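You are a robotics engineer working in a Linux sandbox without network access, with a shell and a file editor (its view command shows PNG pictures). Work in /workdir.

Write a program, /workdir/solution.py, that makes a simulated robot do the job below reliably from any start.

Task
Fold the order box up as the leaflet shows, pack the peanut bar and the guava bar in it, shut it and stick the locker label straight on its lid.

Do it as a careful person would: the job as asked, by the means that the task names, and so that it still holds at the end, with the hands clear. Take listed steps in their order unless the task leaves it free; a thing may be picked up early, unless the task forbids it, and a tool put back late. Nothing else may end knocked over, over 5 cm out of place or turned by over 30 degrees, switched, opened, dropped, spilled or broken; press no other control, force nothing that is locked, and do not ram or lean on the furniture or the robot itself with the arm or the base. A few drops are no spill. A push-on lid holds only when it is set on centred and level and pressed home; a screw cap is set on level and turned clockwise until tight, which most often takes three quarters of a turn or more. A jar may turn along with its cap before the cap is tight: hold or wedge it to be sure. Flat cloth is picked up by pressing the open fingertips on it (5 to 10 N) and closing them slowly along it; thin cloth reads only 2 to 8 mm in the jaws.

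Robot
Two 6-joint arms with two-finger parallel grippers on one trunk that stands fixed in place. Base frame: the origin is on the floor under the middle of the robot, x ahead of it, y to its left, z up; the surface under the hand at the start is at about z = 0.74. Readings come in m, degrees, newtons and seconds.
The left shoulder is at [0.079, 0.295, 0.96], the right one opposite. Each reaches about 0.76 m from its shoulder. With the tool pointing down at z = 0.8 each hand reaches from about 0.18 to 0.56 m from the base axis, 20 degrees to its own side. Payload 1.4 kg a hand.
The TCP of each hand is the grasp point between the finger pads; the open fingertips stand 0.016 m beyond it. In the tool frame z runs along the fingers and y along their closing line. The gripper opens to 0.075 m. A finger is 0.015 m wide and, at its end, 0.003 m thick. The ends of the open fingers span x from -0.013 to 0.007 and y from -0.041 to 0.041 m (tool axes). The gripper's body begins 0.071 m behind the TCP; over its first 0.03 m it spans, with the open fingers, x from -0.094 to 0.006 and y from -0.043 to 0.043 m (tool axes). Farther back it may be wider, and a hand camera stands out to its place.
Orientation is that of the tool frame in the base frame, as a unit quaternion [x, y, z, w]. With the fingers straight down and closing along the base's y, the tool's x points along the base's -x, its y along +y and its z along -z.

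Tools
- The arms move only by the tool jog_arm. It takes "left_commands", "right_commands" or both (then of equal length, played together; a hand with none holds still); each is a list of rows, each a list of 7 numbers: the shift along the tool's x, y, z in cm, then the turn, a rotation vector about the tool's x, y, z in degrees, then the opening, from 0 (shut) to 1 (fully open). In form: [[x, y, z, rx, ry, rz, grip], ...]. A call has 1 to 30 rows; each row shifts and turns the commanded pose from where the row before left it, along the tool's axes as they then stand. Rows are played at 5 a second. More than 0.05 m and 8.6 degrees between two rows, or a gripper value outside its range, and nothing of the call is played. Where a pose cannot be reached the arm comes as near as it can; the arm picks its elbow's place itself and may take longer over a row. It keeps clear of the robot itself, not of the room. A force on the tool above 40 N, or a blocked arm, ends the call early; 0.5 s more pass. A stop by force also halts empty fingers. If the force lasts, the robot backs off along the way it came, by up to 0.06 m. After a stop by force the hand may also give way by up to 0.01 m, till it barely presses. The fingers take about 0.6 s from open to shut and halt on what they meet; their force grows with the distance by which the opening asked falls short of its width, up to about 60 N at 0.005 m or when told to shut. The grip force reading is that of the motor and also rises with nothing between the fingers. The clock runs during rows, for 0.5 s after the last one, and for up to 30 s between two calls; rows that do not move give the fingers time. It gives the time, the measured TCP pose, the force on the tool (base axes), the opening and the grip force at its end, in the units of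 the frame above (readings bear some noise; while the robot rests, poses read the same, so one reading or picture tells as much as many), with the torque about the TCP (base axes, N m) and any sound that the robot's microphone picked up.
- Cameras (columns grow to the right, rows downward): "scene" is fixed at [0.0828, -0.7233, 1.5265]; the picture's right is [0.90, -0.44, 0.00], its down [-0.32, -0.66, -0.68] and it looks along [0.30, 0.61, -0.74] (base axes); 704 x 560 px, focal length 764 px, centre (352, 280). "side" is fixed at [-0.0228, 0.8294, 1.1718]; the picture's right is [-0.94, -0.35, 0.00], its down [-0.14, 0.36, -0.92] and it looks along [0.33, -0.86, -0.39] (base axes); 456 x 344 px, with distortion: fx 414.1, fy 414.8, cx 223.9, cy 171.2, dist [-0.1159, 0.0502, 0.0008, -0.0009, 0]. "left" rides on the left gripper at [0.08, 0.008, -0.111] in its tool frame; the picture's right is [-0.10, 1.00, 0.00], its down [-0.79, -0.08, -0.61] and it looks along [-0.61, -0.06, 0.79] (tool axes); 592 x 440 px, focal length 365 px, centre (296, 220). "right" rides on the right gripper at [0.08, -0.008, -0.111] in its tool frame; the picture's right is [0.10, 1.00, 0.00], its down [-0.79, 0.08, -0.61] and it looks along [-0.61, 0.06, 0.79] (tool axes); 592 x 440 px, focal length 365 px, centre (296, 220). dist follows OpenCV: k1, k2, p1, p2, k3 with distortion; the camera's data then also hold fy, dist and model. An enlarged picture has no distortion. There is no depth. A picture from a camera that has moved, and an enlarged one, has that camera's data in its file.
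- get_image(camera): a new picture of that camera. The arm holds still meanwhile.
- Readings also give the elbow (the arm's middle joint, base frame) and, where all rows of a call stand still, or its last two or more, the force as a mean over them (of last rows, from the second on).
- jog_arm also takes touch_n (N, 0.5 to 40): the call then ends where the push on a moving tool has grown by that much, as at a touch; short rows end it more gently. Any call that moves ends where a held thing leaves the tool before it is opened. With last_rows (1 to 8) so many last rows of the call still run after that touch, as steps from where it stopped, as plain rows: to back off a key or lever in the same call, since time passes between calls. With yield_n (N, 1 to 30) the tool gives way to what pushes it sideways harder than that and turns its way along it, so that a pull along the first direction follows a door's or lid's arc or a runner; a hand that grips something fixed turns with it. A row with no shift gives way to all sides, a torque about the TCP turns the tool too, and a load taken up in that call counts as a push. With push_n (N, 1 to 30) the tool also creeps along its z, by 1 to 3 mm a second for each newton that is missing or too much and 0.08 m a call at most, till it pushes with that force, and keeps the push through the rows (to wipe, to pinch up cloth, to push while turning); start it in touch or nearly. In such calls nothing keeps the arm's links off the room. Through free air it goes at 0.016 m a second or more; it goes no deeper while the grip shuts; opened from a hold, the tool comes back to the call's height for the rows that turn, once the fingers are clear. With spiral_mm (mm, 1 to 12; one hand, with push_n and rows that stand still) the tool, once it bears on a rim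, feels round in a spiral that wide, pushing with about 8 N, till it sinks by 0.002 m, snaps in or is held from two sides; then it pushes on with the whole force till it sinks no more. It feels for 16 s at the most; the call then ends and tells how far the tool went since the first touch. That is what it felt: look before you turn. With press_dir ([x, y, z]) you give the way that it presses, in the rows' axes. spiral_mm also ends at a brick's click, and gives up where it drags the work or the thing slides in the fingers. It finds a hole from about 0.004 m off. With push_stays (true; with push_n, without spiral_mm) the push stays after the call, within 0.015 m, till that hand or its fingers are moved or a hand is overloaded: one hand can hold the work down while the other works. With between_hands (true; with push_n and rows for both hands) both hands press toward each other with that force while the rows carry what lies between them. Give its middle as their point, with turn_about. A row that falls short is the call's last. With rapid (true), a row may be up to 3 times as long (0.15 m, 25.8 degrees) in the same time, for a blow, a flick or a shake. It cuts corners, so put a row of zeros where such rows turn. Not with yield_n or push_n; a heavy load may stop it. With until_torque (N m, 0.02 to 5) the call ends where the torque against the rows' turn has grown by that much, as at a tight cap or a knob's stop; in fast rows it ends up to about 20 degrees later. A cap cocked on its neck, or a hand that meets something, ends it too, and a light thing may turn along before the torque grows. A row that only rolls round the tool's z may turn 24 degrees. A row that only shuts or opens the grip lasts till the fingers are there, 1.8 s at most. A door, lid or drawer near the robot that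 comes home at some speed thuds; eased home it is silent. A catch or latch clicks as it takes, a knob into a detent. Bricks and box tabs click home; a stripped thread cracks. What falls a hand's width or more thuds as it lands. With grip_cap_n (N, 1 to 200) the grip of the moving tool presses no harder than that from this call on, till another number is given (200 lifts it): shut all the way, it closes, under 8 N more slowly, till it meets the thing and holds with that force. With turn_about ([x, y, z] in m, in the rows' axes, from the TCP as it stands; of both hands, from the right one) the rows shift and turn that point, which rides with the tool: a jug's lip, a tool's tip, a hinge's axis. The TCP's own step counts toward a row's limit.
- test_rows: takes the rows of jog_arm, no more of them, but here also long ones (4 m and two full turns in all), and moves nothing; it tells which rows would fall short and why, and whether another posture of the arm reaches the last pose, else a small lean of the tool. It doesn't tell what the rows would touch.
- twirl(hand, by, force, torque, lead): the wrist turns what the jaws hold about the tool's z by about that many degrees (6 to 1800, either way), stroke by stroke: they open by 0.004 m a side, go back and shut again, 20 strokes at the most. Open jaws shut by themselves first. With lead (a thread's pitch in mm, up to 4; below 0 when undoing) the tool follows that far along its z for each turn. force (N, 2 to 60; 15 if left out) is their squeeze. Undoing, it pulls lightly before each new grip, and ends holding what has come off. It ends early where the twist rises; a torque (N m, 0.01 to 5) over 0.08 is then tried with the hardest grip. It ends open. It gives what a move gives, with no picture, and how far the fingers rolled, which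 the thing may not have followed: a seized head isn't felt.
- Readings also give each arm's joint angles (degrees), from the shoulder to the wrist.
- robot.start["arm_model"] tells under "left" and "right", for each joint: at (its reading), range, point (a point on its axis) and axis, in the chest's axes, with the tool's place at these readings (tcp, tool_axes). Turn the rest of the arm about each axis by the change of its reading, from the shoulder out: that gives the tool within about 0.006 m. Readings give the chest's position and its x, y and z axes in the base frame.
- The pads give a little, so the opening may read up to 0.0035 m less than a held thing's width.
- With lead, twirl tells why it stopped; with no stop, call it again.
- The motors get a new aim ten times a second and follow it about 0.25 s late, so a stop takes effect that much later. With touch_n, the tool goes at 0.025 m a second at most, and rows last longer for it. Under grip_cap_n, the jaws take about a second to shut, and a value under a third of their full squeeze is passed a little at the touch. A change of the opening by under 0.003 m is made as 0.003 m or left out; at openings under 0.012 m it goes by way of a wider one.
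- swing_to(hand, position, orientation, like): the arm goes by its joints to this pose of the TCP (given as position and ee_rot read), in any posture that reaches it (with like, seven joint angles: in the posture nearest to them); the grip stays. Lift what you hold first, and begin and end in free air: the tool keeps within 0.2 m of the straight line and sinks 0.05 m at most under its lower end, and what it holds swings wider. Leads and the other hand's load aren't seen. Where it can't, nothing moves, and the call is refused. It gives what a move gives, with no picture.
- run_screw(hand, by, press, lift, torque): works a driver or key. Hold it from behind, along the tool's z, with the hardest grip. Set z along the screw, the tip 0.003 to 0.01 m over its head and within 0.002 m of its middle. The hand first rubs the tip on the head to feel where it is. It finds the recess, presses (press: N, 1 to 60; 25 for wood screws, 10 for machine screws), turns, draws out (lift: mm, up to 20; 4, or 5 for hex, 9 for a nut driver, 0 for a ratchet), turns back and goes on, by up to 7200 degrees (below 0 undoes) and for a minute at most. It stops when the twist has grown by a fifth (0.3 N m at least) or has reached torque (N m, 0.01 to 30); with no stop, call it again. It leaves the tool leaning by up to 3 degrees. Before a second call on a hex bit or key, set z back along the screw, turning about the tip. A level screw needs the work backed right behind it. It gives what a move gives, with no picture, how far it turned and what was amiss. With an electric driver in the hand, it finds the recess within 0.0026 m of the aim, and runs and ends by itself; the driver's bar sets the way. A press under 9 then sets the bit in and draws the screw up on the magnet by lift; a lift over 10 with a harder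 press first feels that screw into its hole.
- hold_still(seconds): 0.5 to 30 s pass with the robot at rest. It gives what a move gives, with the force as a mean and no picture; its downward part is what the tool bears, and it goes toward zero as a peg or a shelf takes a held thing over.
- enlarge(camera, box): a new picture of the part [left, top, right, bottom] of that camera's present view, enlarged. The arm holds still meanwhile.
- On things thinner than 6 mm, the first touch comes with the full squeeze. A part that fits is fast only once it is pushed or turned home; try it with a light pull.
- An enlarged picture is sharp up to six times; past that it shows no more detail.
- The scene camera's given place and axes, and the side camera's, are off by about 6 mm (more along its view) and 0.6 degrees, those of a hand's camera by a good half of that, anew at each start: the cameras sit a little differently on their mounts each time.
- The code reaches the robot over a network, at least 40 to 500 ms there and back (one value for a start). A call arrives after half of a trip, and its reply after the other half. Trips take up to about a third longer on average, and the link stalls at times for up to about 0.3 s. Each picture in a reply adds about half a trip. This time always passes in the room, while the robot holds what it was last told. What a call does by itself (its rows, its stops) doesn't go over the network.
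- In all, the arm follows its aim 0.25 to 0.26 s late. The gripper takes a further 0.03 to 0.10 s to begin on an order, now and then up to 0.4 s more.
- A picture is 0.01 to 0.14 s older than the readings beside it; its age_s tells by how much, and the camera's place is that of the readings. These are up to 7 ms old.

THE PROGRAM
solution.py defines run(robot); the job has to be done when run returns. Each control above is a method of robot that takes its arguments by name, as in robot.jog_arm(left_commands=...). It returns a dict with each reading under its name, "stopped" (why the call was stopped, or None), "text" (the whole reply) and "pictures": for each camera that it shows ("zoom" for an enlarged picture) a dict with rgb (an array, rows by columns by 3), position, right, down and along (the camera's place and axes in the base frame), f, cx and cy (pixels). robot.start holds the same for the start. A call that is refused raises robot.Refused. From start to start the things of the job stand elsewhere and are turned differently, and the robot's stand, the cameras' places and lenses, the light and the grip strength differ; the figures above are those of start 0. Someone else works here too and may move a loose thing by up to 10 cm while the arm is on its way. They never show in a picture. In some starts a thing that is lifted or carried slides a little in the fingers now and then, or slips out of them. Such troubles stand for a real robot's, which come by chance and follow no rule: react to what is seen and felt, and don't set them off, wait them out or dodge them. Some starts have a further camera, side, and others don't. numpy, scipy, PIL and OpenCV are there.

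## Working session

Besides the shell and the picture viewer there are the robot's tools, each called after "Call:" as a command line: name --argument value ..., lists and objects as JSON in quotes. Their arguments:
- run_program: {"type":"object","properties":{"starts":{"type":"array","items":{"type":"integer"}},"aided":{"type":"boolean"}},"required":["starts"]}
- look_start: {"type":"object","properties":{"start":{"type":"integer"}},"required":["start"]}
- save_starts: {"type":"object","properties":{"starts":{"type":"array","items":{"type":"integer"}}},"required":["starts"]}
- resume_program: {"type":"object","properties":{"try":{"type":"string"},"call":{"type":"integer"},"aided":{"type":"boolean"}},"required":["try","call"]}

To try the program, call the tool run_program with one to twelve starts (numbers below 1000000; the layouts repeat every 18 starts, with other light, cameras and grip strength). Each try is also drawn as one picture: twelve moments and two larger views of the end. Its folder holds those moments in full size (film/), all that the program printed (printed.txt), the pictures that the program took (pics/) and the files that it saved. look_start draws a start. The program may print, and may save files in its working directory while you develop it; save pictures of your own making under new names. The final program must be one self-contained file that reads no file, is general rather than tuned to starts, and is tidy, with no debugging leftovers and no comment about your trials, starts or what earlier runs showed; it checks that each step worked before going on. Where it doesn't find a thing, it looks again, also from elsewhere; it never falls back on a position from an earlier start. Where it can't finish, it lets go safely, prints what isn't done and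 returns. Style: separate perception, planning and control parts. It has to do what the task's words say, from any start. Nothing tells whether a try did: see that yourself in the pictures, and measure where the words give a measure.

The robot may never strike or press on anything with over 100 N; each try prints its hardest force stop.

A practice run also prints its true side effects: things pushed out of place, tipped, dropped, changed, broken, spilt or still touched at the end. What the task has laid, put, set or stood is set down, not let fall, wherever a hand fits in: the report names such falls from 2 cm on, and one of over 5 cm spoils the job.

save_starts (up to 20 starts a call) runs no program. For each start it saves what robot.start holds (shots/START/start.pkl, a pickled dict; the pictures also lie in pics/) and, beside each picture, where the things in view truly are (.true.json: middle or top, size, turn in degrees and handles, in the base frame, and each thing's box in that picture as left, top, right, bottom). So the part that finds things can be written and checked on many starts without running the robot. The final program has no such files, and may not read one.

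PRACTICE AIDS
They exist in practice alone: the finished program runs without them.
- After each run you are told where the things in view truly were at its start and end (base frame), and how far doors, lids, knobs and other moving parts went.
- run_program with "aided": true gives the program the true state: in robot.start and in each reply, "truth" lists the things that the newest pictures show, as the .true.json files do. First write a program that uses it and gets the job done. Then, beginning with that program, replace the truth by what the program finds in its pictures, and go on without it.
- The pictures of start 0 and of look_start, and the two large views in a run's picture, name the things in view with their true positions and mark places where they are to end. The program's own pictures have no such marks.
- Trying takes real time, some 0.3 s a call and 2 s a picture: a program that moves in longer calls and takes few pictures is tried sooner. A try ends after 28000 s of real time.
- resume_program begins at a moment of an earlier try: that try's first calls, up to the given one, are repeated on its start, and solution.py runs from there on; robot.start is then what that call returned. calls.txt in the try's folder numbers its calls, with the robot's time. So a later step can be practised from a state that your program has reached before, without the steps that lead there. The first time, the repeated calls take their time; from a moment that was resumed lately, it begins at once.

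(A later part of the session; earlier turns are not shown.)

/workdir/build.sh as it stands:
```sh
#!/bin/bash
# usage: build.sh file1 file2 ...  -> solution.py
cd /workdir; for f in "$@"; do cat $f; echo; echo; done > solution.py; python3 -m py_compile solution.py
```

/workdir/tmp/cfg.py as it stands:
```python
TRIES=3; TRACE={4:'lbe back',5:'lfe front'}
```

```bash
cd /workdir && cat src/g0_body.py src/g1_hands.py
```

```text
# ==============================================================================================
# CONTROL: the soft arms, aimed so that the fingertips go where they should
# ==============================================================================================

BREAKAWAY = 0.15  # degrees of travel over which a joint's friction turns round


def trailing(side, q, slip):
    """The degrees by which each joint trails its command when it has last moved that way."""
    load = AS_BUILT[side].gravity_torque(q)
    band = [0.43, 0.27, 0.32, 0.85, 0.82, 0.68] + np.abs(load) * [0, 0.14, 0.14, 0.27, 0.49, 0]
    return band * slip + [-0.09, 0.07, -0.28, 0.22, -0.03, -0.01] + load * [0, -0.03, -0.01, -0.09, -0.34, 0]


def read_pose(reply, side):
    """Where the motors say that the fingertips are."""
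    return pose(Rotation.from_quat(reply[side + "_ee_rot"]).as_matrix(), reply[side + "_position"]) @ TCP_TO_TIP


class Arm:
    def __init__(self, side, reply):
        self.side, self.built = side, AS_BUILT[side]
        self.model = ArmModel(side, inv(read_pose(reply, side)) @ camera_pose(reply["pictures"][side]))
        self.slip = np.zeros(6)  # the way in which each joint has last moved
        self.vigour = 1.0  # the share of a planned push that it gives
        self.narrowest = 0.0  # the opening that counts as shut, on a soft thing
        self.read(reply)
        self.aimed_opening = min(self.opening, WIDEST)
        self.restart()

    def read(self, reply):
        q = joints_from_reading(self.side, reply[self.side + "_joint angles"])
        J = self.built.jacobian(q, TCP_TO_TIP[2, 3])
        finer = np.array(reply[self.side + "_position"]) - (self.built.forward(q) @ TIP_TO_TCP)[:3, 3]
        self.q = q + np.degrees(J.T @ np.linalg.solve(J @ J.T + 0.002 * np.eye(3), finer))
        self.opening, self.grip = reply[self.side + "_opening"], reply[self.side + "_finger_force"]
        self.reading = read_pose(reply, self.side)

    def restart(self):
        self.command, self.slip, self.trim, self.push = self.reading, np.zeros(6), np.zeros(6), np.zeros(3)
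        self.aim, self.aimed_q = self.tip, self.q.copy()

    @property
    def chain(self):
        return self.model.chain

    @property
    def true_joints(self):
        return self.q + self.model.error(self.q, self.slip)

    @property
    def tip(self):
        return self.chain.forward(self.true_joints)

    def command_for(self, tip, push):
        """The pose to ask for so that, past friction and give, the tips get there with that force."""
        q = self.chain.inverse(tip)
        q = q - self.model.error(q, np.zeros(6))
        self.slip = np.clip(self.slip + (q - self.aimed_q) / BREAKAWAY, -1, 1)
        self.aim, self.aimed_q, self.push = tip, q, push
        lead = trailing(self.side, q, self.slip) - self.model.play * self.slip + self.trim
        return self.built.forward(np.clip(q + lead + self.vigour * push @ self.built.give(q), JOINT_LOW - 3, JOINT_HIGH + 3))

    def make_up(self, share, most=4.0):
        """Trims the command by a share of what the joints lack, up to so many newtons' worth."""
        miss = share * (self.aimed_q - self.q - self.model.play * self.slip)
        slip = np.clip(self.slip + miss / BREAKAWAY, -1, 1)
        trim, self.slip = self.trim + miss - (slip - self.slip) * BREAKAWAY, slip
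        force = np.linalg.lstsq(self.built.give(self.q).T, trim, rcond=None)[0]
        self.trim = trim / max(1.0, np.linalg.norm(force) / most)


class Body:
    """Both arms and the cameras."""

    def __init__(self, robot):
        self.robot = robot
        self.arms = {side: Arm(side, robot.start) for side in SIDES}
        self.heard = ""

    def call(self, name, **arguments):
        reply = getattr(self.robot, name)(**arguments)
        if "left_position" in reply:
            for arm in self.arms.values():
                arm.read(reply)
            self.heard += reply["text"]
        return reply

    def follow(self, **steps):
        """Leads one hand, or both together, through their steps."""
        now = {side: Step(self.arms[side].aim, self.arms[side].aimed_opening, self.arms[side].push) for side in steps}
        course = []
        for goals in zip(*steps.values()):
            goals = dict(zip(steps, goals))
            count = 1
            for side, goal in goals.items():
                distance, angle = gap(now[side].tip, goal.tip)
                change = np.linalg.norm((goal.push - now[side].push) * [1, 1, 0.25])
                count = max(count, *np.ceil([distance / goal.pace, angle / 7, change / 1.5,
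                                             abs(goal.opening - now[side].opening) / 0.025]).astype(int))
            course += [{side: Step(blend(now[side].tip, goal.tip, s), (1 - s) * now[side].opening + s * goal.opening,
                                   (1 - s) * now[side].push + s * goal.push) for side, goal in goals.items()}
                       for s in np.arange(1, count + 1) / count]
            now = goals
        if any(np.isnan(self.arms[side].chain.inverse(np.array([goals[side].tip for goals in course]))).any() for side in steps):
            raise Failure("out of the arm's reach")
        while course:
            course = course[self._play(course):]

    def _rows(self, goals):
        """The rows that take each hand on to its goal."""
        ends = {side: (self.arms[side].command, self.arms[side].command_for(goal.tip, goal.push))
                for side, goal in goals.items()}
        count = max(int(max(distance / 0.048, angle / 8.3)) + 1 for distance, angle in (gap(*e) for e in ends.values()))
        rows = [{} for _ in range(count)]
        for side, (start, end) in ends.items():
            arm = self.arms[side]
            arm.aimed_opening = float(np.clip(goals[side].opening, arm.narrowest, WIDEST))
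            for i, row in enumerate(rows):
                command = blend(start, end, (i + 1) / count)
                change, arm.command = TCP_TO_TIP @ inv(arm.command) @ command @ TIP_TO_TCP, command
                row[side] = [*(100 * change[:3, 3]).tolist(), *np.degrees(log_rot(change[:3, :3])).tolist(),
                             arm.aimed_opening / WIDEST]
        return rows

    def _play(self, course):
        """Plays as much of the course as one call takes and tells how many of its goals that was."""
        rows, reached = [], []
        while len(rows) < 26 and len(set(reached)) < len(course):
            more = self._rows(course[len(set(reached))])
            rows, reached = rows + more, reached + [len(set(reached)) + 1] * len(more)
        reply = self.call("jog_arm", **{side + "_commands": [row[side] for row in rows] for side in course[0]})
        if not reply["stopped"] and "out of reach" not in reply["text"]:
            return reached[-1]
        for side in course[0]:
            if not self.regain(side) and "%s hand" % OTHER[side] not in reply["text"]:
                self.arms[side].restart()
        stop = re.search(r"row (\d+) \((left|right) hand\).*?(left the tool|force on the tool)", reply["stopped"] or "")
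        if not stop or (stop[3] == "force on the tool" and not self._ease(stop[2], course)):
            raise Failure("a move " + reply["stopped"]) if reply["stopped"] else FellShort("a move fell short")
        return reached[min(int(stop[1]), len(rows)) - 1]

    def _ease(self, side, course):
        """Lets a hand press less hard if it only holds the work down; tells whether it does."""
        self.arms[side].vigour *= 0.75
        return len(course[0]) == 2 and self.arms[side].vigour > 0.5 and gap(course[0][side].tip, course[-1][side].tip)[0] < 1e-4

    def regain(self, side):
        """Makes the commanded pose known again, as is needed after a move that was cut short; tells whether that worked."""
        arm = self.arms[side]
        tcp, here = arm.reading @ TIP_TO_TCP, arm.reading
        try:
            self.call("swing_to", hand=side, position=tcp[:3, 3].tolist(), like=joints_to_reading(side, arm.q),
                      orientation=Rotation.from_matrix(tcp[:3, :3]).as_quat().tolist())
        except self.robot.Refused:
            return False
        arm.restart()
        arm.command = here
        return True

    def check_arrival(self, side):
        """In free air, a hand that rests far from its aim has another commanded pose than is thought."""
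        arm = self.arms[side]
        goal = Step(arm.aim, arm.aimed_opening)
        if gap(arm.tip, arm.aim)[0] > 0.006 and self.regain(side):
            self.follow(**{side: [goal] * 2})

    def squeeze(self, side, force, opening, rows=4):
        """Takes the fingers to this opening, with no more than this force from now on. What they hold is let go first."""
        if opening > self.arms[side].aimed_opening:
            self._move_fingers(side, opening, rows)
            rows = 1
        self._move_fingers(side, opening, rows, grip_cap_n=force)

    def _move_fingers(self, side, opening, rows, **options):
        arm, here = self.arms[side], self.arms[side].reading
        arm.aimed_opening, arm.narrowest = opening, 0.0
        if self.call("jog_arm", **{side + "_commands": [[0.0] * 6 + [opening / WIDEST]] * rows}, **options)["stopped"]:
            arm.command = here

    def relax(self, side):
        """Aims the hand at where it is, so that it doesn't spring on when its fingers let go."""
        arm = self.arms[side]
        self.follow(**{side: [Step(arm.tip, arm.aimed_opening)]})

    def close_gently(self, side, force, openings):
        """Takes a light carton by way of these openings with no more than this force, and by narrower ones if it isn't felt."""
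        arm = self.arms[side]
        for less in (0.0, 0.001, 0.003):
            self._move_fingers(side, openings[0] - less, 1, grip_cap_n=force)
            for opening in openings[1:]:
                self._move_fingers(side, opening - less, 2)
            if arm.grip > 0.7:
                break
        arm.narrowest = arm.aimed_opening

    def settle(self, side, tolerance=0.002, tries=2):
        """In free air, trims the command until the tips are at their aim."""
        arm = self.arms[side]
        for _ in range(tries):
            if np.linalg.norm((arm.tip - arm.aim)[:3, 3] * [1, 1, 0.4]) < tolerance:
                break
            goal = Step(arm.aim, arm.aimed_opening)
            arm.make_up(0.6)
            try:
                self.follow(**{side: [goal] * 2})
            except Failure:
                return self.follow(**{side: [goal] * 2})
        arm.trim = np.zeros(6)
MIDDLE = np.array([0.38, 0.04, TABLE])  # of the work place


def lookout(side, bearing, distance=0.28):
    """A tip pose beside the work place from which the hand's camera looks over it."""
    way = np.array([cos(bearing), SIGN[side] * sin(bearing), 0.0])
    return pose(hand(SIGN[side] * bearing + 180, 30 * way), MIDDLE + distance * way + 0.19 * Z)


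def sections(move):
    """The steps of a move, parted after each one at which the outcome is checked."""
    ends = [0] + [i + 1 for i, step in enumerate(move.steps[:-1]) if step.check] + [None]
    return [move.steps[a:b] for a, b in zip(ends, ends[1:])]


class Hands:
    """Planned moves of the two hands."""

    def __init__(self, body, world):
        self.body, self.world, self.arms = body, world, body.arms
        self.planner = Planner(world, body.arms)
        self.holding, self.last_way = None, (None, None)
        self.carrying = None  # the hand whose fingers have to stay shut
        self.rests = {side: self._rests(side) for side in SIDES}

    def _rests(self, side):
        """The lookouts at which an arm may wait, each at the cost of what it hides from the scene camera."""
        eye, chain, moves = self.body.robot.start["pictures"]["scene"]["position"], self.arms[side].chain, []
        spots = MIDDLE + np.array(list(product((-0.07, 0.07), (-0.15, 0, 0.15), (0, 0.12))))
        sight = spots[:, None] + unit(eye - spots)[:, None] * np.arange(0, 0.8, 0.02)[:, None]
        for bearing, distance in product(range(70, 125, 10), (0.28, 0.34, 0.5, 0.62)):
            tip = lookout(side, bearing, distance)
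            room = ball_gaps((sight, 0.0), arm_balls(chain, np.nan_to_num(chain.inverse(tip)), WIDEST))
            moves.append(Move(side, [Step(tip, WIDEST)], 5 * np.mean(room < 0) + ((bearing - 95) / 50) ** 2 + distance + 2 * (distance > 0.4)))
        return moves

    def travel(self, side, goal, opening=None, load=None):
        """Takes a hand through free air to the goal; where the robot cuts the way short, another one is taken from there."""
        for _ in range(2):
            with suppress(FellShort):
                return self._travel(side, goal, opening, load)
        self._travel(side, goal, opening, load)

    def _travel(self, side, goal, opening, load):
        arm = self.arms[side]
        opening = arm.aimed_opening if opening is None else opening * (side != self.carrying)
        joints, _ = self.planner.way(side, goal, max(opening, arm.opening), load)
        tips = arm.chain.forward(joints)
        progress = np.r_[0, np.cumsum([max(d / 0.03, a / 6.5) for d, a in map(gap, tips[:-1], tips[1:])])]
        count = int(progress[-1]) + 2
        marks = np.r_[np.arange(1, count - 1), count - 1.3, count - 1] / (count - 1) * progress[-1]
        joints = np.array([np.interp(marks, progress, column) for column in joints.T]).T
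        openings = np.interp(marks, [0, progress[-1] * 0.8 + 1e-9], [arm.aimed_opening, opening])
        arm.trim, arm.vigour = np.zeros(6), 1.0
        self.body.follow(**{side: [Step(tip, o, pace=0.04) for tip, o in zip(arm.chain.forward(joints), openings)]})
        self.body.check_arrival(side)

    def is_at(self, move):
        return gap(self.arms[move.side].aim, move.steps[0].tip)[0] < 0.01

    def rest(self, move):
        if not self.is_at(move):
            self.travel(move.side, move.steps[0].tip, WIDEST)

    def park(self, *sides):
        for side in sides:
            self.rest(self.planner.best(self.rests[side], ()))

    def make_way(self, move):
        """Takes the other hand to a rest that is out of the way of this move."""
        self.rest(self.planner.best_beside(self.rests[OTHER[move.side]], (), move, 0.05))

    def approach(self, move):
        """Brings a hand to the start of its move; the other one makes way unless it holds the box."""
        self.last_way = move.side, move.variant
        if not self.holding:
            self.make_way(move)
        self.travel(move.side, move.steps[0].tip, move.steps[0].opening)

    def with_present(self, holds):
        """The holds, and the one that is already taken if it is like one of them."""
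        is_alike = self.holding and any((hold.side, hold.variant) == (self.holding.side, self.holding.variant) for hold in holds)
        return holds + [replace(self.holding, cost=-0.3)] if is_alike else holds

    def has_hold(self, hold):
        return bool(self.holding and hold) and self.holding.side == hold.side and self.holding.steps is hold.steps

    def take_hold(self, hold):
        self.lead(hold.side, hold.steps)
        self.holding = hold

    def let_go(self):
        if self.holding:
            (first, *_, last), side, self.holding = self.holding.steps, self.holding.side, None
            opening = [Step(last.tip, first.opening, squeeze=FULL_GRIP)] * (first.opening != last.opening)
            self.lead(side, [Step(last.tip, last.opening), *opening, first])

    def is_resting(self, side):
        return any(map(self.is_at, self.rests[side]))

    def withdraw(self, side):
        """Takes a hand off whatever it bears on or pinches."""
        arm, other = self.arms[side], self.arms[OTHER[side]]
        if self.holding and self.holding.side == side:
            self.let_go()
        elif not self.is_resting(side):
            tip, opening = arm.tip, min(arm.opening + 0.015, WIDEST) * (side != self.carrying)
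            steps = [Step(tip, arm.aimed_opening), Step(tip, opening, squeeze=FULL_GRIP)]
            moves = [Move(side, steps + [Step(shifted(drawn_back(tip, s * back), s * up * Z), opening) for s in (0.5, 1.0)], -back)
                     for back, up in ((0.06, 0.0), (0.05, 0.02), (0.025, 0.04), (0.0, 0.05), (0.02, 0.0), (0.0, 0.02))]
            move = self.planner.best_beside(moves, None, Move(other.side, [Step(other.tip, other.opening)]))
            if self.is_resting(other.side):
                self.make_way(move)
            self.lead(side, move.steps)

    def free(self):
        """Takes both hands off the work, the holding one last, and to their rests."""
        for side in sorted(SIDES, key=lambda side: bool(self.holding) and self.holding.side == side):
            with suppress(Failure):
                self.withdraw(side)
        self.park(*SIDES)

    def lead(self, side, steps):
        arm, stretch = self.arms[side], []
        for step, following in zip(steps, steps[1:] + [None]):
            self.world.bend(step.angles)
            if step.box is not None:
                self.world.box = step.box
            if step.squeeze:
                self.body.squeeze(side, step.squeeze, step.opening)
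                continue
            stretch.append(step)
            if step.exact or step.dwell or step.tracked or not following or following.squeeze:
                arm.trim = arm.trim * stretch[0].tracked
                for part in [stretch] + [[step, step]] * bool(step.tracked and step.dwell):
                    self.body.follow(**{side: part}, **self._bracing(side, part))
                    if step.tracked:
                        arm.make_up(0.7)
                stretch = []
            if step.exact:
                self.body.settle(side)
            if step.dwell:
                self.body.call("hold_still", seconds=step.dwell)

    def _bracing(self, side, steps):
        """Steps for the holding hand, which takes up a part of the other's sideways push."""
        if not self.holding or self.holding.side == side:
            return {}
        held = self.holding.steps[-1]
        pushes = [step.push * [0.5, 0.5, 0] for step in steps]
        return {OTHER[side]: [replace(held, push=held.push - p / max(1, np.linalg.norm(p) / 6)) for p in pushes]}
```

```bash
cd /workdir && ls | head -80; ls -d */*start216* 2>/dev/null; D=$(ls -d */132_start216); sed -n 690,712p $D/calls.txt | cut -c1-260; cat bd.sh tr.sh; cat exp/e80.py; ls exp | tail -5
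```

```text
__pycache__
bd.sh
build.sh
bx.sh
bx_old.sh
cp.py
dev
dry.py
dryall.sh
ed.py
ends.py
exp
lib.py
mont.py
off.py
out.sh
pics
plot.py
rep.sh
runs
shots
sm.py
solution.py
solution_good1.py
solution_good3.py
solution_good4.py
src
src_good1
src_good2
src_good3
src_good4
src_old
src_old1
src_old2
src_old3
src_old4
src_old5
src_old6
src_old7
src_old8
src_old9
start0
tmp
tr.sh
v.py
runs/132_start216
runs/133_start216
690 1405.4 s jog_arm
691 1405.8 s enlarge
692 1406.5 s enlarge
693 1407.1 s enlarge
694 1407.6 s enlarge
695 1416.0 s jog_arm
696 1416.3 s enlarge
697 1419.7 s jog_arm
698 1422.7 s jog_arm
699 1424.4 s jog_arm
700 1428.2 s jog_arm
701 1433.8 s jog_arm
702 1436.9 s jog_arm
703 1437.3 s enlarge
704 1437.9 s enlarge
705 1438.5 s enlarge
706 1439.0 s enlarge
707 1445.3 s jog_arm
708 1448.1 s jog_arm
709 1448.5 s enlarge
710 1449.1 s enlarge
711 1449.7 s enlarge
712 1450.4 s enlarge
#!/bin/bash
# dev build: bd.sh "OVERRIDE=True; RESUME=[('085_4',3,5),...]" [extra.py]   (run, from stage, stop stage)
cd /workdir; echo "$1" > tmp/cfg.py; ./build.sh src/*.py dev/*.py tmp/cfg.py $2
python3 - <<P
exec(open('tmp/cfg.py').read())
for r in globals().get('RESUME',[]):
    d='runs/'+r[0].replace('_','_start'); print(d[5:],r[1],[l.split()[0] for l in open(d+'/log.txt') if f'== {r[1]} ' in l])
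P
./bd.sh "TRIES=3; TRACE={4:'lbe back',5:'lfe front',12:'lo lt li',13:'ro rt ri',16:'tuck lid',17:'lw lid',18:'rw lid',19:'lid tuck'}; $1"
def main(job):
    global STOP
    STOP=4; stages_loop(job)
    w=job.world
    sgn=1 if V.key%2 else -1
    for goal in (lying(w.table_edge+0.06,w.box[1,3]+0.025*sgn,-35*sgn),):
        log('  DRAG to',rr(goal[:2,3]*1e3),-35*sgn)
        try: job.make(partial(box_drags,goal=goal),(),reach=20)
        except Failure as e: log('  FAIL drag',e); job.hands.free()
    STOP=6; stages_loop(job)
e8.py
e80.py
e9.py
flatfit.py
lab.py
```

```bash
cd /workdir && ls dev; cat dev/d_tests.py | head -220
```

```text
a_util.py
b_harness.py
c_replay.py
d_tests.py
NOSIDE=None; SABOTAGE=None
def start_key(): return int(round(ROBOT.start['left_position'][0]*1e4)) if not hasattr(V,'key') else V.key
@patch(Eyes,'__init__')
def _(old,s,h):
    old(s,h); V.key=start_key()
    if NOSIDE and NOSIDE(V.key): s.fixed.pop('side',None); log('NOSIDE')
@patch(Hands,'lead')
def _(old,s,side,steps):
    if SABOTAGE and V.stage==19 and SABOTAGE(V.key) and not s.planner.setbacks and any(x.dwell>5 for x in steps): raise Failure('SABOTAGE')
    return old(s,side,steps)
```

```bash
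cd /workdir && cat dev/b_harness.py | head -230; ls -t exp | head -3; cat exp/$(ls -t exp | head -1)
```

```text
ROBOT=None; RESUME=None; OVERRIDE=False; STOP=None; DEVTRIES=None; WATCH={}; TRACE={}
class D: pass
def dev_init():
    global V; V=D(); V.n=0; V.t=0; V.fresh=0; V.truth={}; V.G=None; V.looks=[]; V.pics=[]; V.places={}; V.shown={}; V.stage=0; V.tb=None
def log(*a):
    t=re.sub(r'np\.(float|int)\d+\(([^)]*)\)',r'\2',' '.join(map(str,a))).replace('array','')
    if DRY: OUT.append(t)
    else: open('log.txt','a').write(f'{V.n} {V.t:.0f}s {t}\n')
OUT=[]
def _exerted(self):
    lag = self.built.inverse(self.command) - self.q - trailing(self.side, self.q, self.slip)
    return np.linalg.lstsq(self.built.give(self.q).T, lag, rcond=None)[0]
Arm.exerted=_exerted
def note(r):
    for t in r.get('truth') or []: V.truth[t['name']]=dict(t,n=V.n)
    V.t=r.get('t',V.t)
def patch(cls,name):
    old=getattr(cls,name)
    def deco(f): setattr(cls,name,lambda *a,**k:f(old,*a,**k))
    return deco
@patch(Body,'call')
def _(old,s,name,**kw):
    V.n+=1
    if DRY:
        for a in s.arms.values(): a.q=a.aimed_q.copy(); a.opening=a.aimed_opening; a.grip=3.
        V.t+=.7+.2*len(kw.get('left_commands') or kw.get('right_commands') or [])+kw.get('seconds',0)
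        return dict(stopped=None,text='')
    if name not in('get_image','enlarge'): V.fresh=V.n
    r=old(s,name,**kw); note(r)
    if name=='enlarge': p=r['pictures']['zoom']; V.pics.append((V.n,kw['camera'],p['f'],p['cx'],p['cy']))
    elif 'left_position' in r:
        for l in r['text'].split('\n'):
            if l and not l.startswith(('t:','left_','right_','chest','left joints','right joints','stops so')): log('  >>',l[:110])
        if name in('jog_arm','hold_still') and V.stage and any(f.name=='lead' for f in traceback.extract_stack()): trace(s,r,name,kw)
    return r
def trace(b,r,name,kw):
    w=JOB.world; t=f'{V.stage} {V.n} '+('dwell' if name=='hold_still' else 'r%d'%len(kw.get('left_commands') or kw['right_commands'])); work=JOB.hands.last_way[0]
    for x,a in b.arms.items():
        if x+'_commands' in kw or name=='hold_still' and x==work: t+=f" |{x[0].upper()} {rr(apply(inv(w.box),a.tip[:3,3])*1e3)} e{rr((a.tip-a.aim)[:3,3]*1e3)} p{rr(a.push)} f{rr(a.exerted())} F{rr(r[x+'_force'])} o{a.opening*1e3:.0f}/{a.grip:.0f}"
    names=TRACE.get(V.stage)
    if names and work and (name=='hold_still' or work+'_commands' in kw) and w.worked:
        JOB.eyes.view('side' if work=='left' and 'side' in JOB.eyes.fixed else 'scene',around(b.arms[work].tip[:3,3]+.02*Z,.075)); B,A=trueangles(w)
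        t+=' || '+' '.join(f'{ab(n)}={A[n]:.0f}' for n in A if ab(n) in names.split())+('' if B is None or apart(V.G@B,w.box)<.003 else ' B'+dpose(V.G@B,w.box))
    open('trace.txt','a').write(t+'\n')
@patch(Body,'regain')
def _(old,s,side):
    a=s.arms[side]; e=rr((a.tip-a.aim)[:3,3]*1e3); r=old(s,side); log('   regain',side,e,'' if r else 'REFUSED'); return r
def fresh(n): return V.truth.get(n,{'n':-1})['n']>=V.fresh
def truebox(w):
    T=V.truth
    if not fresh('order box'): return None,0
    b=T['order box']; a=b['yaw']+90; c=np.array(b['centre']); A=[];Bq=[]; tip=np.degrees(np.arcsin(np.clip((c[2]-.7415)/.0565,0,1))) if b['tilt']>2 and V.stage<=3 else 0.
    if tip and b['tilt']<40: tip=b['tilt']
    f=lambda u:.0565+(u-.0565)*cos(tip)
    if w.box is not None: a0=yawof(w.box); a=a0+wrap(a-a0,180)
    for n,p in (('left outer wall',(0,.0932)),('right outer wall',(0,-.0932)),('front wall',(-.0565,0)),('back wall',(.0565,0))):
        if fresh('order box '+n): A.append(p); Bq.append(T['order box '+n]['pivot'][:2])
    A=np.array(A+[(0,0.)]);A[:,0]=f(A[:,0]);Bq=np.array(Bq+[c[:2]])
    if len(A)>3:
        a0,b0=A-A.mean(0),Bq-Bq.mean(0); a2=np.degrees(np.arctan2((a0[:,0]*b0[:,1]-a0[:,1]*b0[:,0]).sum(),(a0*b0).sum())); a+=np.clip(wrap(a2-a),-.5,.5)
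    R=rot(Z,a); return pose(R,[*(Bq-A@R[:2,:2].T).mean(0),.7415]),tip
def trueangles(w):
    B,tip=truebox(w); A={k:V.truth['order box '+v]['now'] for k,v in TN.items() if fresh('order box '+v)}
    if B is not None: A['bottom']=tip
    if 'back' in A: A['back']-=tip
    return B,A
def truething(n):
    t=V.truth.get({'label':'locker label'}.get(n,n))
    return None if not t else (np.eye(4) if V.G is None else V.G)@pose(rot(Z,t['yaw']+90),t['centre'])
dpose=lambda A,B,p=360:rr([*((A-B)[:2,3]*1e3),wrap(yawof(A)-yawof(B),p)],1)
bstr=lambda B:f'{B[0,3]*1e3:.0f},{B[1,3]*1e3:.0f},{yawof(B):.1f}'
@patch(Eyes,'view')
def _(old,s,camera,*a,**k):
    v=old(s,camera,*a,**k); v.rec=dict(pic=V.pics[-1],run=os.path.basename(os.getcwd()),place=v.place,white=s.white[camera],doubt=v.doubt); V.places[V.n]=v.place; V.views.append(v) if hasattr(V,'views') else 0; return v
@patch(Fit,'support')
def _(old,s,*a):
    r=old(s,*a)
    if not a and 'V' in globals(): V.sup=r
    return r
@patch(Eyes,'look')
def _(old,s,*a,**k):
    w=s.world
    if DRY: w.worked={}; return 0.
    rec=dict(box=w.box,angles=dict(w.angles),worked=dict(w.worked),fast=set(w.fast),k=k,stage=V.stage,arms={x:(m.true_joints,m.opening,m.model.values) for x,m in s.body.arms.items()}); V.views=[]; err=None; t0=time.process_time()
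    try: d=old(s,*a,**k)
    except Failure as e: err=e; d=0.
    B,A=trueangles(w); rec.update(n=V.n,views=[v.rec for v in V.views],est=(w.box,dict(w.angles))); del V.views; t=''; bad=False
    if B is not None and V.G is not None:
        B=V.G@B; bad=apart(B,w.box)>.005; t=f' E{dpose(w.box,B)}'*int(apart(B,w.box)>.0025); tl=V.truth['order box']['tilt']; t+=f' TILT{tl}'*(tl>1)
    rec['true']=(B if V.G is not None else None,A); V.looks.append(rec)
    for n in NAMES:
        e=w.angles[n]; x=A.get(n); wrong=x is not None and abs(e-x)>(12 if n.endswith(('top','inner')) else 5)
        if wrong or abs((e if x is None else x)-V.shown.get(n,0))>(1.5 if n in('front','back') else 2.5): t+=f' {ab(n)}={e:.0f}?' if x is None else f' {ab(n)}={x:.0f}'+f'(!{e:.0f})'*int(wrong); V.shown[n]=e if x is None else x
        if wrong and OVERRIDE: w.angles[n]=x
    if V.tb is None or apart(V.tb,w.box)>.002: t=' box '+bstr(w.box)+t; V.tb=w.box
    if t or V.sup[1]<.55: log(f'   look {V.sup[1]:.2f}{t}')
    if OVERRIDE and (bad or err) and B is not None: w.box=B; w.worked={}; return apart(B,rec['box'])
    if err: raise err
    return d
@patch(Eyes,'spot')
def _(old,s,camera,name,near=None,*a,**k):
    if DRY: return near
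    r=old(s,camera,name,near,*a,**k); T=truething(name)
    if r is None or T is None or V.G is not None and (V.stage or np.linalg.norm((r-T)[:2,3])>.003): log('   spot',camera,name,'None' if r is None else bstr(r)+('' if T is None else ' E'+dpose(r,T,180)+' z%.0f'%((r-T)[2,3]*1e3)))
    return r
@patch(Eyes,'is_in_box')
def _(old,s,n):
    if DRY: return True
    r=old(s,n); t=V.truth[n]; log('   in box',r,rr(apply(inv(s.world.box)@V.G,t['centre'])*1e3),'yaw %.0f'%wrap(t['yaw']+90-yawof(s.world.box),180),'tilt',t['tilt']); return r
@patch(Eyes,'measure_arms')
def _(old,s):
    old(s); s.view('scene',around(s.world.box[:3,3],.1)) if V.truth else 0; B=truebox(s.world)[0]
    if B is not None: V.G=s.world.box@inv(B)
    log('   cal',*(rr(a.model.values[3,:5],1) for a in s.body.arms.values()),'G',dpose(s.world.box,B) if B is not None else '')
@patch(Eyes,'_take_shot')
def _(old,s,*a):
    r=old(s,*a)
    if not r: log('   shot failed',a,rr(V.sup,2))
    return r
@patch(Eyes,'survey')
def _(old,s):
    old(s); w=s.world; log('   edge %.3f'%w.table_edge,'leaflet',None if w.leaflet is None else bstr(w.leaflet))
def explain(P,m,touched=(),other=None):
    ch=P.arms[m.side].chain; q=ch.inverse(np.array([s.tip for s in m.steps])); o={}; op=np.array([s.opening for s in m.steps])
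    for i,s in enumerate(m.steps):
        g,b=P.gaps(arm_balls(ch,q[i],s.opening),s,touched)
        for n in g:
            if g[n]<b[n].berth*.5: o[ab(n)]=min(o.get(ab(n),(99,0)),(int(g[n]*1e3),i))
    if other:
        a=P.arms[other.side]; g=ball_gaps(arm_balls(ch,q,op),arm_balls(a.chain,a.chain.inverse(other.steps[-1].tip),other.steps[-1].opening))
        if g.min()<.022: o['ARM']=(int(g.min()*1e3),int(g.argmin()))
    g=P.own_room(m.side,q,op,np.array([s.push for s in m.steps]))
    if g.min()<.015: o['OWN']=(int(g.min()*1e3),int(g.argmin()))
    mg=joint_margin(P.as_read(m.side,q)).min()
    return f'{m.side[0].upper()} {m.variant} c{m.cost:.1f} '+' '.join(f'{k}:{v[0]}@{v[1]}' for k,v in o.items())+f' margin{mg:.0f}'*int(mg<8)
def why(P,moves,n=2):
    o=[]
    for m in moves:
        ch=P.arms[m.side].chain; q=ch.inverse(np.array([s.tip for s in m.steps])); j=joint_margin(P.as_read(m.side,q)); sh=np.nan_to_num(P.own_room(m.side,q,np.array([s.opening for s in m.steps]),np.array([s.push for s in m.steps])),nan=1)
        o.append((min(j.min(),sh.min()*1e3-8),m.side,m.variant,'step',int(j.argmin()),rr(q[j.argmin()]),'own',int(sh.argmin()),int(sh.min()*1e3)))
    for e in sorted(o,key=lambda e:-e[0])[:n]: log('  why %.0f'%e[0],*e[1:])
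def caller():
    f=sys._getframe(3); w=f.f_locals.get('ways'); return getattr(getattr(w,'func',w),'__name__',f.f_code.co_name)
@patch(Planner,'best')
def _(old,s,moves,touched,*a,**k):
    c=caller()
    if c[0]=='_' or c in('withdraw','park'): return old(s,moves,touched,*a,**k)
    try: m=old(s,moves,touched,*a,**k)
    except Failure:
        if c!='can_pack': why(s,moves)
        raise
    if c!='can_pack': log(' #',c,explain(s,m,touched))
    return m
@patch(Planner,'best_beside')
def _(old,s,moves,touched,other,*a):
    m=old(s,moves,touched,other,*a)
    if caller() not in('make_way','withdraw'): log(' #  beside',explain(s,m,touched))
    elif np.linalg.norm((m.steps[0].tip[:3,3]-MIDDLE)[:2])>.4: log(' #  far rest',m.side,'%.1f'%m.cost)
    return m
@patch(Eyes,'held_strip')
def _(old,s,g,m):
    if DRY:
        o=s.hands.planner.best_beside(s._overviews(g[:3,3],g[:3,2]),(),m,.06); s.hands.travel(o.side,o.steps[0].tip,WIDEST); log('   view',rr(unit((o.steps[0].tip@s.body.arms[o.side].model.mount-g)[:3,3])@g[:3,:3],2)); return g
    r=old(s,g,m); t=V.truth['locker label']; T=truething('label'); L=g@STRIP_TO_LABEL; F=pose(rot(Z,yawof(L)),L[:3,3]); loc=lambda p:rr(apply(inv(F),p)*1e3)
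    log('   held true',loc(T[:3,3]),'yaw %.1f tilt %d'%(wrap(yawof(T)-yawof(F),180),t['tilt']),'seen',None if r is None else loc((r@STRIP_TO_LABEL)[:3,3])+' yaw/roll'+rr(np.degrees((inv(F)@r)[[0,2],1])*[-1,1],1)); return r
@patch(Eyes,'label_on')
def _(old,s,lid): return lid if DRY else old(s,lid)
@patch(Planner,'best_with_hold')
def _(old,s,moves,touched,holds):
    if caller()=='least_cost': return old(s,moves,touched,holds)
    try: m,h=old(s,moves,touched,holds)
    except Failure: why(s,moves); raise
    log(' #',caller(),explain(s,m,touched,h),'| hold','same' if JOB.hands.has_hold(h) else explain(s,replace(h,steps=h.steps[-1:]),h.pinches)); return m,h
@patch(Planner,'way')
def _(old,s,side,*a,**k):
    r=old(s,side,*a,**k)
    if r[1]>4:
        A=s.arms[side]; O=s.arms[OTHER[side]]; b=arm_balls(A.chain,r[0],a[1]); g,_=s.gaps(b,Step(None),()); g['ARM']=ball_gaps(b,arm_balls(O.chain,O.true_joints,O.opening)); g['OWN']=s.own_room(side,r[0],a[1])
        log('   WAY',side,'%.1f'%r[1],sys._getframe(4).f_code.co_name,*(f'{ab(n)}:{v.min()*1e3:.0f}@{v.argmin()}' for n,v in g.items() if v.min()<(.02 if n.isupper() else .008)))
    return r
@patch(Hands,'lead')
def _(old,s,side,steps):
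    W=WATCH.get(V.stage)
    if DRY or not W or len(steps)<W.get('min',8): return old(s,side,steps)
    for i,st in enumerate(steps):
        old(s,side,[st]); a=s.arms[side]
        for c in W.get('cams',['scene']): JOB.eyes.view(c,around(a.tip[:3,3],W.get('r',.07)) if c not in SIDES else None)
        B,A=trueangles(s.world)
        log(f'     {i}',' '.join(f'{ab(n)}={A[n]:.0f}' for n in W['names'] if n in A),'tip',rr(apply(inv(s.world.box),a.tip[:3,3])*1e3),'e',rr((a.tip-a.aim)[:3,3]*1e3),'f',rr(a.exerted(),1),'o%.0f'%(a.opening*1e3),'' if B is None else 'B'+dpose(V.G@B,s.world.box)+' t%d'%V.truth['order box']['tilt'])
@patch(Job,'take_box_to')
def _(old,s,g):
    if gap(g,s.world.box)[0]>.01 or gap(g,s.world.box)[1]>4: log('   BOXTO',bstr(g))
    return old(s,g)
class Pk(pickle.Pickler):
    def persistent_id(s,o):
        if isinstance(o,type) and globals().get(o.__name__) is o and o.__module__==Body.__module__: return o.__name__
        if o is ROBOT: return 'ROBOT'
class Uk(pickle.Unpickler):
    def persistent_load(s,i): return globals()[i]
def logged(act):
    def f():
        try: act()
        except Failure as e: log('  FAIL',e,[x.name for x in traceback.extract_tb(e.__traceback__) if x.name not in('f','_','<lambda>','expect')]); raise
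    return f
def stages_loop(job):
    global TRIES
    st=job.stages()
    while V.stage<len(st) and V.stage!=STOP:
        what,act,done=st[V.stage]
        if not DRY: L,V.looks=V.looks,[]; Pk(open(f'ck_{V.stage}.pkl','wb')).dump((job,V)); V.looks=L
        log(f'== {V.stage} {what}'+('' if DRY else f' (real {time.time()-T0:.0f} cpu {time.process_time():.0f})'))
        job.attempt(logged(act),done); V.stage+=1
def final():
    for c in JOB.eyes.fixed: JOB.eyes.view(c,around(JOB.world.box[:3,3]+.04*Z,.12))
    B,A=trueangles(JOB.world); L=V.truth['locker label']
    return 'label '+rr(apply(inv(B),L['centre'])*1e3)+' yaw %.0f tilt %d'%(wrap(L['yaw']+90-yawof(B),180),L['tilt'])+''.join(f' {ab(n)}={A[n]:.0f}' for n in A if abs(A[n]-90)>2.5 and n!='bottom')
def refresh(j):
    b=j.hands.body; b.robot=D(); b.robot.start={'pictures':j.eyes.first}; j.hands.rests={s:j.hands._rests(s) for s in SIDES}; b.robot=ROBOT; j.__dict__.setdefault('label_taken',False); j.hands.__dict__.setdefault('last_way',(None,None)); j.planner.setbacks=[]; j.world.worked=conv(j.world.worked,j.world.angles)
def run(robot):
    global ROBOT,JOB,V,T0,STOP; ROBOT=robot; dev_init(); T0=time.time()
    try:
        if RESUME:
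            C=[(Uk(open('/workdir/runs/%s/ck_%d.pkl'%(r[0].replace('_','_start'),r[1]),'rb')).load(),r) for r in RESUME]
            (JOB,V),r=min(C,key=lambda c:abs(c[0][1].t-robot.start['t'])+100*sum(np.abs((a.reading@TIP_TO_TCP)[:3,3]-robot.start.get(s+'_position',0)).sum() for s,a in c[0][0].hands.arms.items())); refresh(JOB); log('resumed',r,robot.start['t'])
            if len(r)>2: STOP=r[2]
        else: note(robot.start); JOB=Job(robot)
        globals().get('main',stages_loop)(JOB); log('DONE' if STOP is None else 'STOPPED')
    except Exception as e: log('EXC',repr(e),[(f.name,f.lineno) for f in traceback.extract_tb(e.__traceback__) if f.name not in('f','_','<lambda>')][2:])
    if V.stage>19 and SHUT and V.G is not None: log('FINAL',final())
    log(f'end real {time.time()-T0:.0f} cpu {time.process_time():.0f} pics {len(V.pics)}'); pickle.dump(dict(looks=V.looks,pics=V.pics,places=V.places),open('looks.pkl','wb'))
e80.py
e73.py
e72.py
def main(job):
    global STOP
    STOP=4; stages_loop(job)
    w=job.world
    sgn=1 if V.key%2 else -1
    for goal in (lying(w.table_edge+0.06,w.box[1,3]+0.025*sgn,-35*sgn),):
        log('  DRAG to',rr(goal[:2,3]*1e3),-35*sgn)
        try: job.make(partial(box_drags,goal=goal),(),reach=20)
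        except Failure as e: log('  FAIL drag',e); job.hands.free()
    STOP=6; stages_loop(job)
```

```bash
cd /workdir && grep -n "FULL_GRIP *=" src/*.py; cat > exp/e81.py <<'E'
def run(robot):
    W=0.075
    def go(rows,**k):
        r=robot.jog_arm(left_commands=rows,right_commands=rows,**k)
        return ' '.join('%.1f/%.0f'%(r[s+'_opening']*1e3,r[s+'_finger_force']) for s in('left','right'))+('!' if r['stopped'] else '')
    row=lambda o,z=0:[0,0,z,0,0,0,o*1e-3/W]
    for mode in ('asis','two','capfirst','griponly'):
        for rep in range(6):
            o=[]
            go([row(40)]*3,grip_cap_n=200)
            pre=[row(34,.3),row(28,.3),row(22,.3),row(16,.25),row(10,.25),row(10)]
            if mode=='asis':
                o.append(go(pre+[row(0,.3)])); o.append(go([row(0)]*4,grip_cap_n=25))
            if mode=='two':
                o.append(go(pre+[row(0,.3),row(0),row(0)])); o.append(go([row(0)]*4))
            if mode=='capfirst':
                o.append(go(pre)); o.append(go([row(0,.3)]+[row(0)]*4,grip_cap_n=25))
            if mode=='griponly':
                o.append(go(pre)); o.append(go([row(0)]))
            o.append(go([row(0,-.34)]*5))
            print(mode,' | '.join(o))
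E
cp exp/e81.py solution.py; grep -h "^20 " runs/124_start*/trace.txt | awk '{print $1,$2,$3,$NF}' | grep -E "o[0-3]/" | head -60 | tr '\n' ';'
```

```text
src/a_geom.py:141:FULL_GRIP = 200.0
20 888 r6 o1/2;20 889 r4 o1/2;20 890 r15 o0/1;20 902 r3 o0/0;20 903 r12 o0/59;20 905 r6 o0/45;20 906 r4 o0/45;20 911 r7 o0/45;20 848 r6 o0/51;20 849 r4 o0/50;20 850 r15 o0/50;20 864 r3 o0/50;20 865 r2 o0/50;20 866 r12 o0/50;20 868 r6 o0/41;20 869 r2 o0/41;20 870 r4 o0/42;20 875 r7 o0/41;20 800 r6 o1/0;20 801 r4 o1/1;20 802 r15 o1/0;20 816 r4 o1/0;20 817 r2 o1/0;20 818 r2 o1/0;20 819 r12 o0/50;20 821 r6 o0/39;20 822 r2 o0/38;20 823 r4 o0/38;20 828 r7 o0/38;20 772 r6 o0/1;20 773 r4 o0/2;20 774 r15 o0/1;20 784 r4 o0/2;20 785 r2 o0/2;20 786 r2 o0/2;20 787 r12 o1/3;20 789 r6 o0/38;20 790 r2 o0/38;20 791 r4 o0/38;20 796 r7 o0/38;20 870 r6 o1/3;20 871 r4 o1/2;20 872 r15 o1/0;20 888 r4 o1/0;20 889 r2 o1/0;20 890 r15 o0/51;20 892 r6 o0/40;20 893 r4 o0/40;20 898 r7 o0/40;20 824 r6 o0/50;20 825 r4 o0/49;20 826 r15 o0/49;20 840 r3 o0/49;20 841 r15 o0/49;20 843 r6 o0/40;20 844 r2 o0/40;20 845 r4 o0/40;20 850 r7 o0/40;20 902 r6 o0/52;20 903 r4 o0/53;
```

Call:
run_program --starts '[0]' --aided true

```text
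start 0: the program ran to its end; ended at 184 s after 96 calls; force stops 0; side effects: none; picture: runs/134_start0/film.png
truly, at the start (base frame, m): order box middle [0.346, 0.008, 0.741], turned -71.0 degrees; peanut bar middle [0.411, 0.255, 0.748], turned 12.0 degrees; order box inside top [0.35, 0.01, 0.743], turned -71.0 degrees; guava bar middle [0.297, 0.344, 0.748], turned -157.0 degrees; locker label middle [0.268, -0.398, 0.815], turned -74.0 degrees; order box right front ear middle [0.303, -0.127, 0.741], turned to -0.0 degrees (shut 90.0, open 0.0); order box right outer wall middle [0.386, -0.107, 0.741], turned to -0.0 degrees (shut 90.0, open 0.0); order box right wall top middle [0.396, -0.138, 0.741], turned to 0.0 degrees (shut 90.0, open 0.0); order box front wall middle [0.265, -0.019, 0.741], turned to 0.0 degrees (shut 90.0, open 0.0); order box right inner wall middle [0.406, -0.168, 0.741], turned to 0.0 degrees (shut 90.0, open 0.0); order box left inner wall middle [0.286, 0.185, 0.741], turned to 0.0 degrees (shut 90.0, open 0.0); order box left wall top middle [0.296, 0.155, 0.741], turned to 0.0 degrees (shut 90.0, open 0.0); order box left outer wall middle [0.306, 0.124, 0.741], turned to -0.0 degrees (shut 90.0, open 0.0); order box left back ear middle [0.389, 0.144, 0.741], turned to 0.0 degrees (shut 90.0, open 0.0); order box right back ear middle [0.463, -0.073, 0.741], turned to 0.0 degrees (shut 90.0, open 0.0); order box back wall middle [0.427, 0.036, 0.741], turned to -0.0 degrees (shut 90.0, open 0.0)
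truly, at the end (base frame, m): order box middle [0.346, 0.008, 0.741], turned -71.0 degrees; peanut bar middle [0.411, 0.255, 0.748], turned 12.0 degrees; order box inside top [0.35, 0.01, 0.743], turned -71.0 degrees; guava bar middle [0.297, 0.344, 0.748], turned -157.0 degrees; locker label middle [0.268, -0.398, 0.815], turned -74.0 degrees; order box right front ear middle [0.303, -0.127, 0.741], turned to -0.0 degrees (shut 90.0, open 0.0); order box right outer wall middle [0.386, -0.107, 0.741], turned to -0.0 degrees (shut 90.0, open 0.0); order box right wall top middle [0.396, -0.138, 0.741], turned to 0.0 degrees (shut 90.0, open 0.0); order box front wall middle [0.265, -0.019, 0.741], turned to 0.0 degrees (shut 90.0, open 0.0); order box right inner wall middle [0.406, -0.168, 0.741], turned to 0.0 degrees (shut 90.0, open 0.0); order box left inner wall middle [0.286, 0.185, 0.741], turned to 0.0 degrees (shut 90.0, open 0.0); order box left wall top middle [0.296, 0.155, 0.741], turned to 0.0 degrees (shut 90.0, open 0.0); order box left outer wall middle [0.306, 0.124, 0.741], turned to -0.0 degrees (shut 90.0, open 0.0); order box left back ear middle [0.389, 0.144, 0.741], turned to 0.0 degrees (shut 90.0, open 0.0); order box right back ear middle [0.463, -0.073, 0.741], turned to 0.0 degrees (shut 90.0, open 0.0); order box back wall middle [0.427, 0.036, 0.741], turned to -0.0 degrees (shut 90.0, open 0.0)
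truly, parts that move: order box right front ear turns from 90 (shut) to 0 (open) degrees: -0 at the start, -0 to -0 on the way, -0 at the end; order box right outer wall turns from 90 (shut) to 0 (open) degrees: -0 at the start, -0 to -0 on the way, -0 at the end; order box right wall top turns from 90 (shut) to 0 (open) degrees: 0 at the start, 0 to 0 on the way, 0 at the end; order box front wall turns from 90 (shut) to 0 (open) degrees: 0 at the start, 0 to 0 on the way, 0 at the end; order box right inner wall turns from 90 (shut) to 0 (open) degrees: 0 at the start, 0 to 0 on the way, 0 at the end; order box left inner wall turns from 90 (shut) to 0 (open) degrees: 0 at the start, 0 to 0 on the way, 0 at the end; order box left wall top turns from 90 (shut) to 0 (open) degrees: 0 at the start, 0 to 0 on the way, 0 at the end; order box left outer wall turns from 90 (shut) to 0 (open) degrees: -0 at the start, -0 to -0 on the way, -0 at the end
asis 0.0/46 0.0/46 | 0.0/46 0.0/46 | 0.0/46 0.0/46
asis 0.0/46 0.0/45 | 0.0/47 0.0/46 | 0.0/45 0.0/46
asis 0.0/46 0.0/44 | 0.0/45 0.0/44 | 0.0/46 0.0/43
asis 0.0/45 0.0/46 | 0.0/45 0.0/46 | 0.0/45 0.0/47
asis 0.0/45 0.0/45 | 0.0/45 0.0/45 | 0.0/45 0.0/45
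asis 0.0/45 0.0/46 | 0.0/46 0.0/46 | 0.0/45 0.0/46
two 0.0/47 0.0/47 | 0.0/45 0.0/46 | 0.0/46 0.0/46
two 0.0/46 0.0/46 | 0.0/46 0.0/46 | 0.0/46 0.0/46
two 0.0/46 0.0/45 | 0.0/46 0.0/46 | 0.0/46 0.0/45
two 0.0/42 0.0/46 | 0.0/42 0.0/46 | 0.0/42 0.0/46
two 0.0/44 0.0/42 | 0.0/45 0.0/42 | 0.0/44 0.0/42
two 0.0/44 0.0/44 | 0.0/43 0.0/44 | 0.0/44 0.0/44
capfirst 9.7/0 10.0/0 | 0.0/40 0.0/34 | 0.0/40 0.0/34
capfirst 9.7/0 10.2/0 | 0.0/41 0.0/31 | 0.0/41 0.0/31
capfirst 10.1/0 9.7/0 | 0.0/12 0.0/40 | 0.0/12 0.0/40
capfirst 9.7/0 10.2/0 | 0.0/31 0.0/21 | 0.0/31 0.0/21
capfirst 9.8/0 10.2/0 | 0.0/34 0.0/10 | 0.0/33 0.0/10
capfirst 10.0/0 9.7/0 | 0.0/12 0.0/36 | 0.0/13 0.0/36
griponly 10.1/0 9.7/0 | 0.0/45 0.0/46 | 0.0/45 0.0/46
griponly 9.8/0 10.2/0 | 0.0/46 0.0/44 | 0.0/46 0.0/45
griponly 10.0/0 9.7/0 | 0.0/46 0.0/46 | 0.0/46 0.0/46
griponly 10.0/0 9.8/0 | 0.0/46 0.0/46 | 0.0/46 0.0/46
griponly 9.8/0 9.7/0 | 0.0/46 0.0/46 | 0.0/46 0.0/45
griponly 9.7/0 10.4/0 | 0.0/47 0.0/42 | 0.0/46 0.0/42
```

```bash
cd /workdir && cat > exp/e82.py <<'E'
def run(robot):
    W=0.075; S=robot.start
    side=min(('left','right'),key=lambda s:S[s+'_opening'])
    print(side,S[side+'_opening'],S[side+'_finger_force'])
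    def go(rows,**k):
        r=robot.jog_arm(**{side+'_commands':rows},**k)
        return '%.1f/%.0f'%(r[side+'_opening']*1e3,r[side+'_finger_force'])+('!' if r['stopped'] else '')
    row=lambda o,z=0:[0,0,z,0,0,0,o*1e-3/W]
    print('still',go([row(0)]*5))
    print('cap200',go([row(0)]*5,grip_cap_n=200))
    for wide in (3,5,10):
        print(wide,[(go([row(wide)]),go([row(0)]))[1] for _ in range(8)])
    for cap in (25,10):
        print('cap',cap,[(go([row(6)]),go([row(0)]*5,grip_cap_n=cap))[1] for _ in range(8)])
    r=robot.get_image(camera=side)
    print([(t['centre'],t['tilt']) for t in r['truth'] if 'label' in t['name']])
E
cp exp/e82.py solution.py
```

```text
(no output)
```

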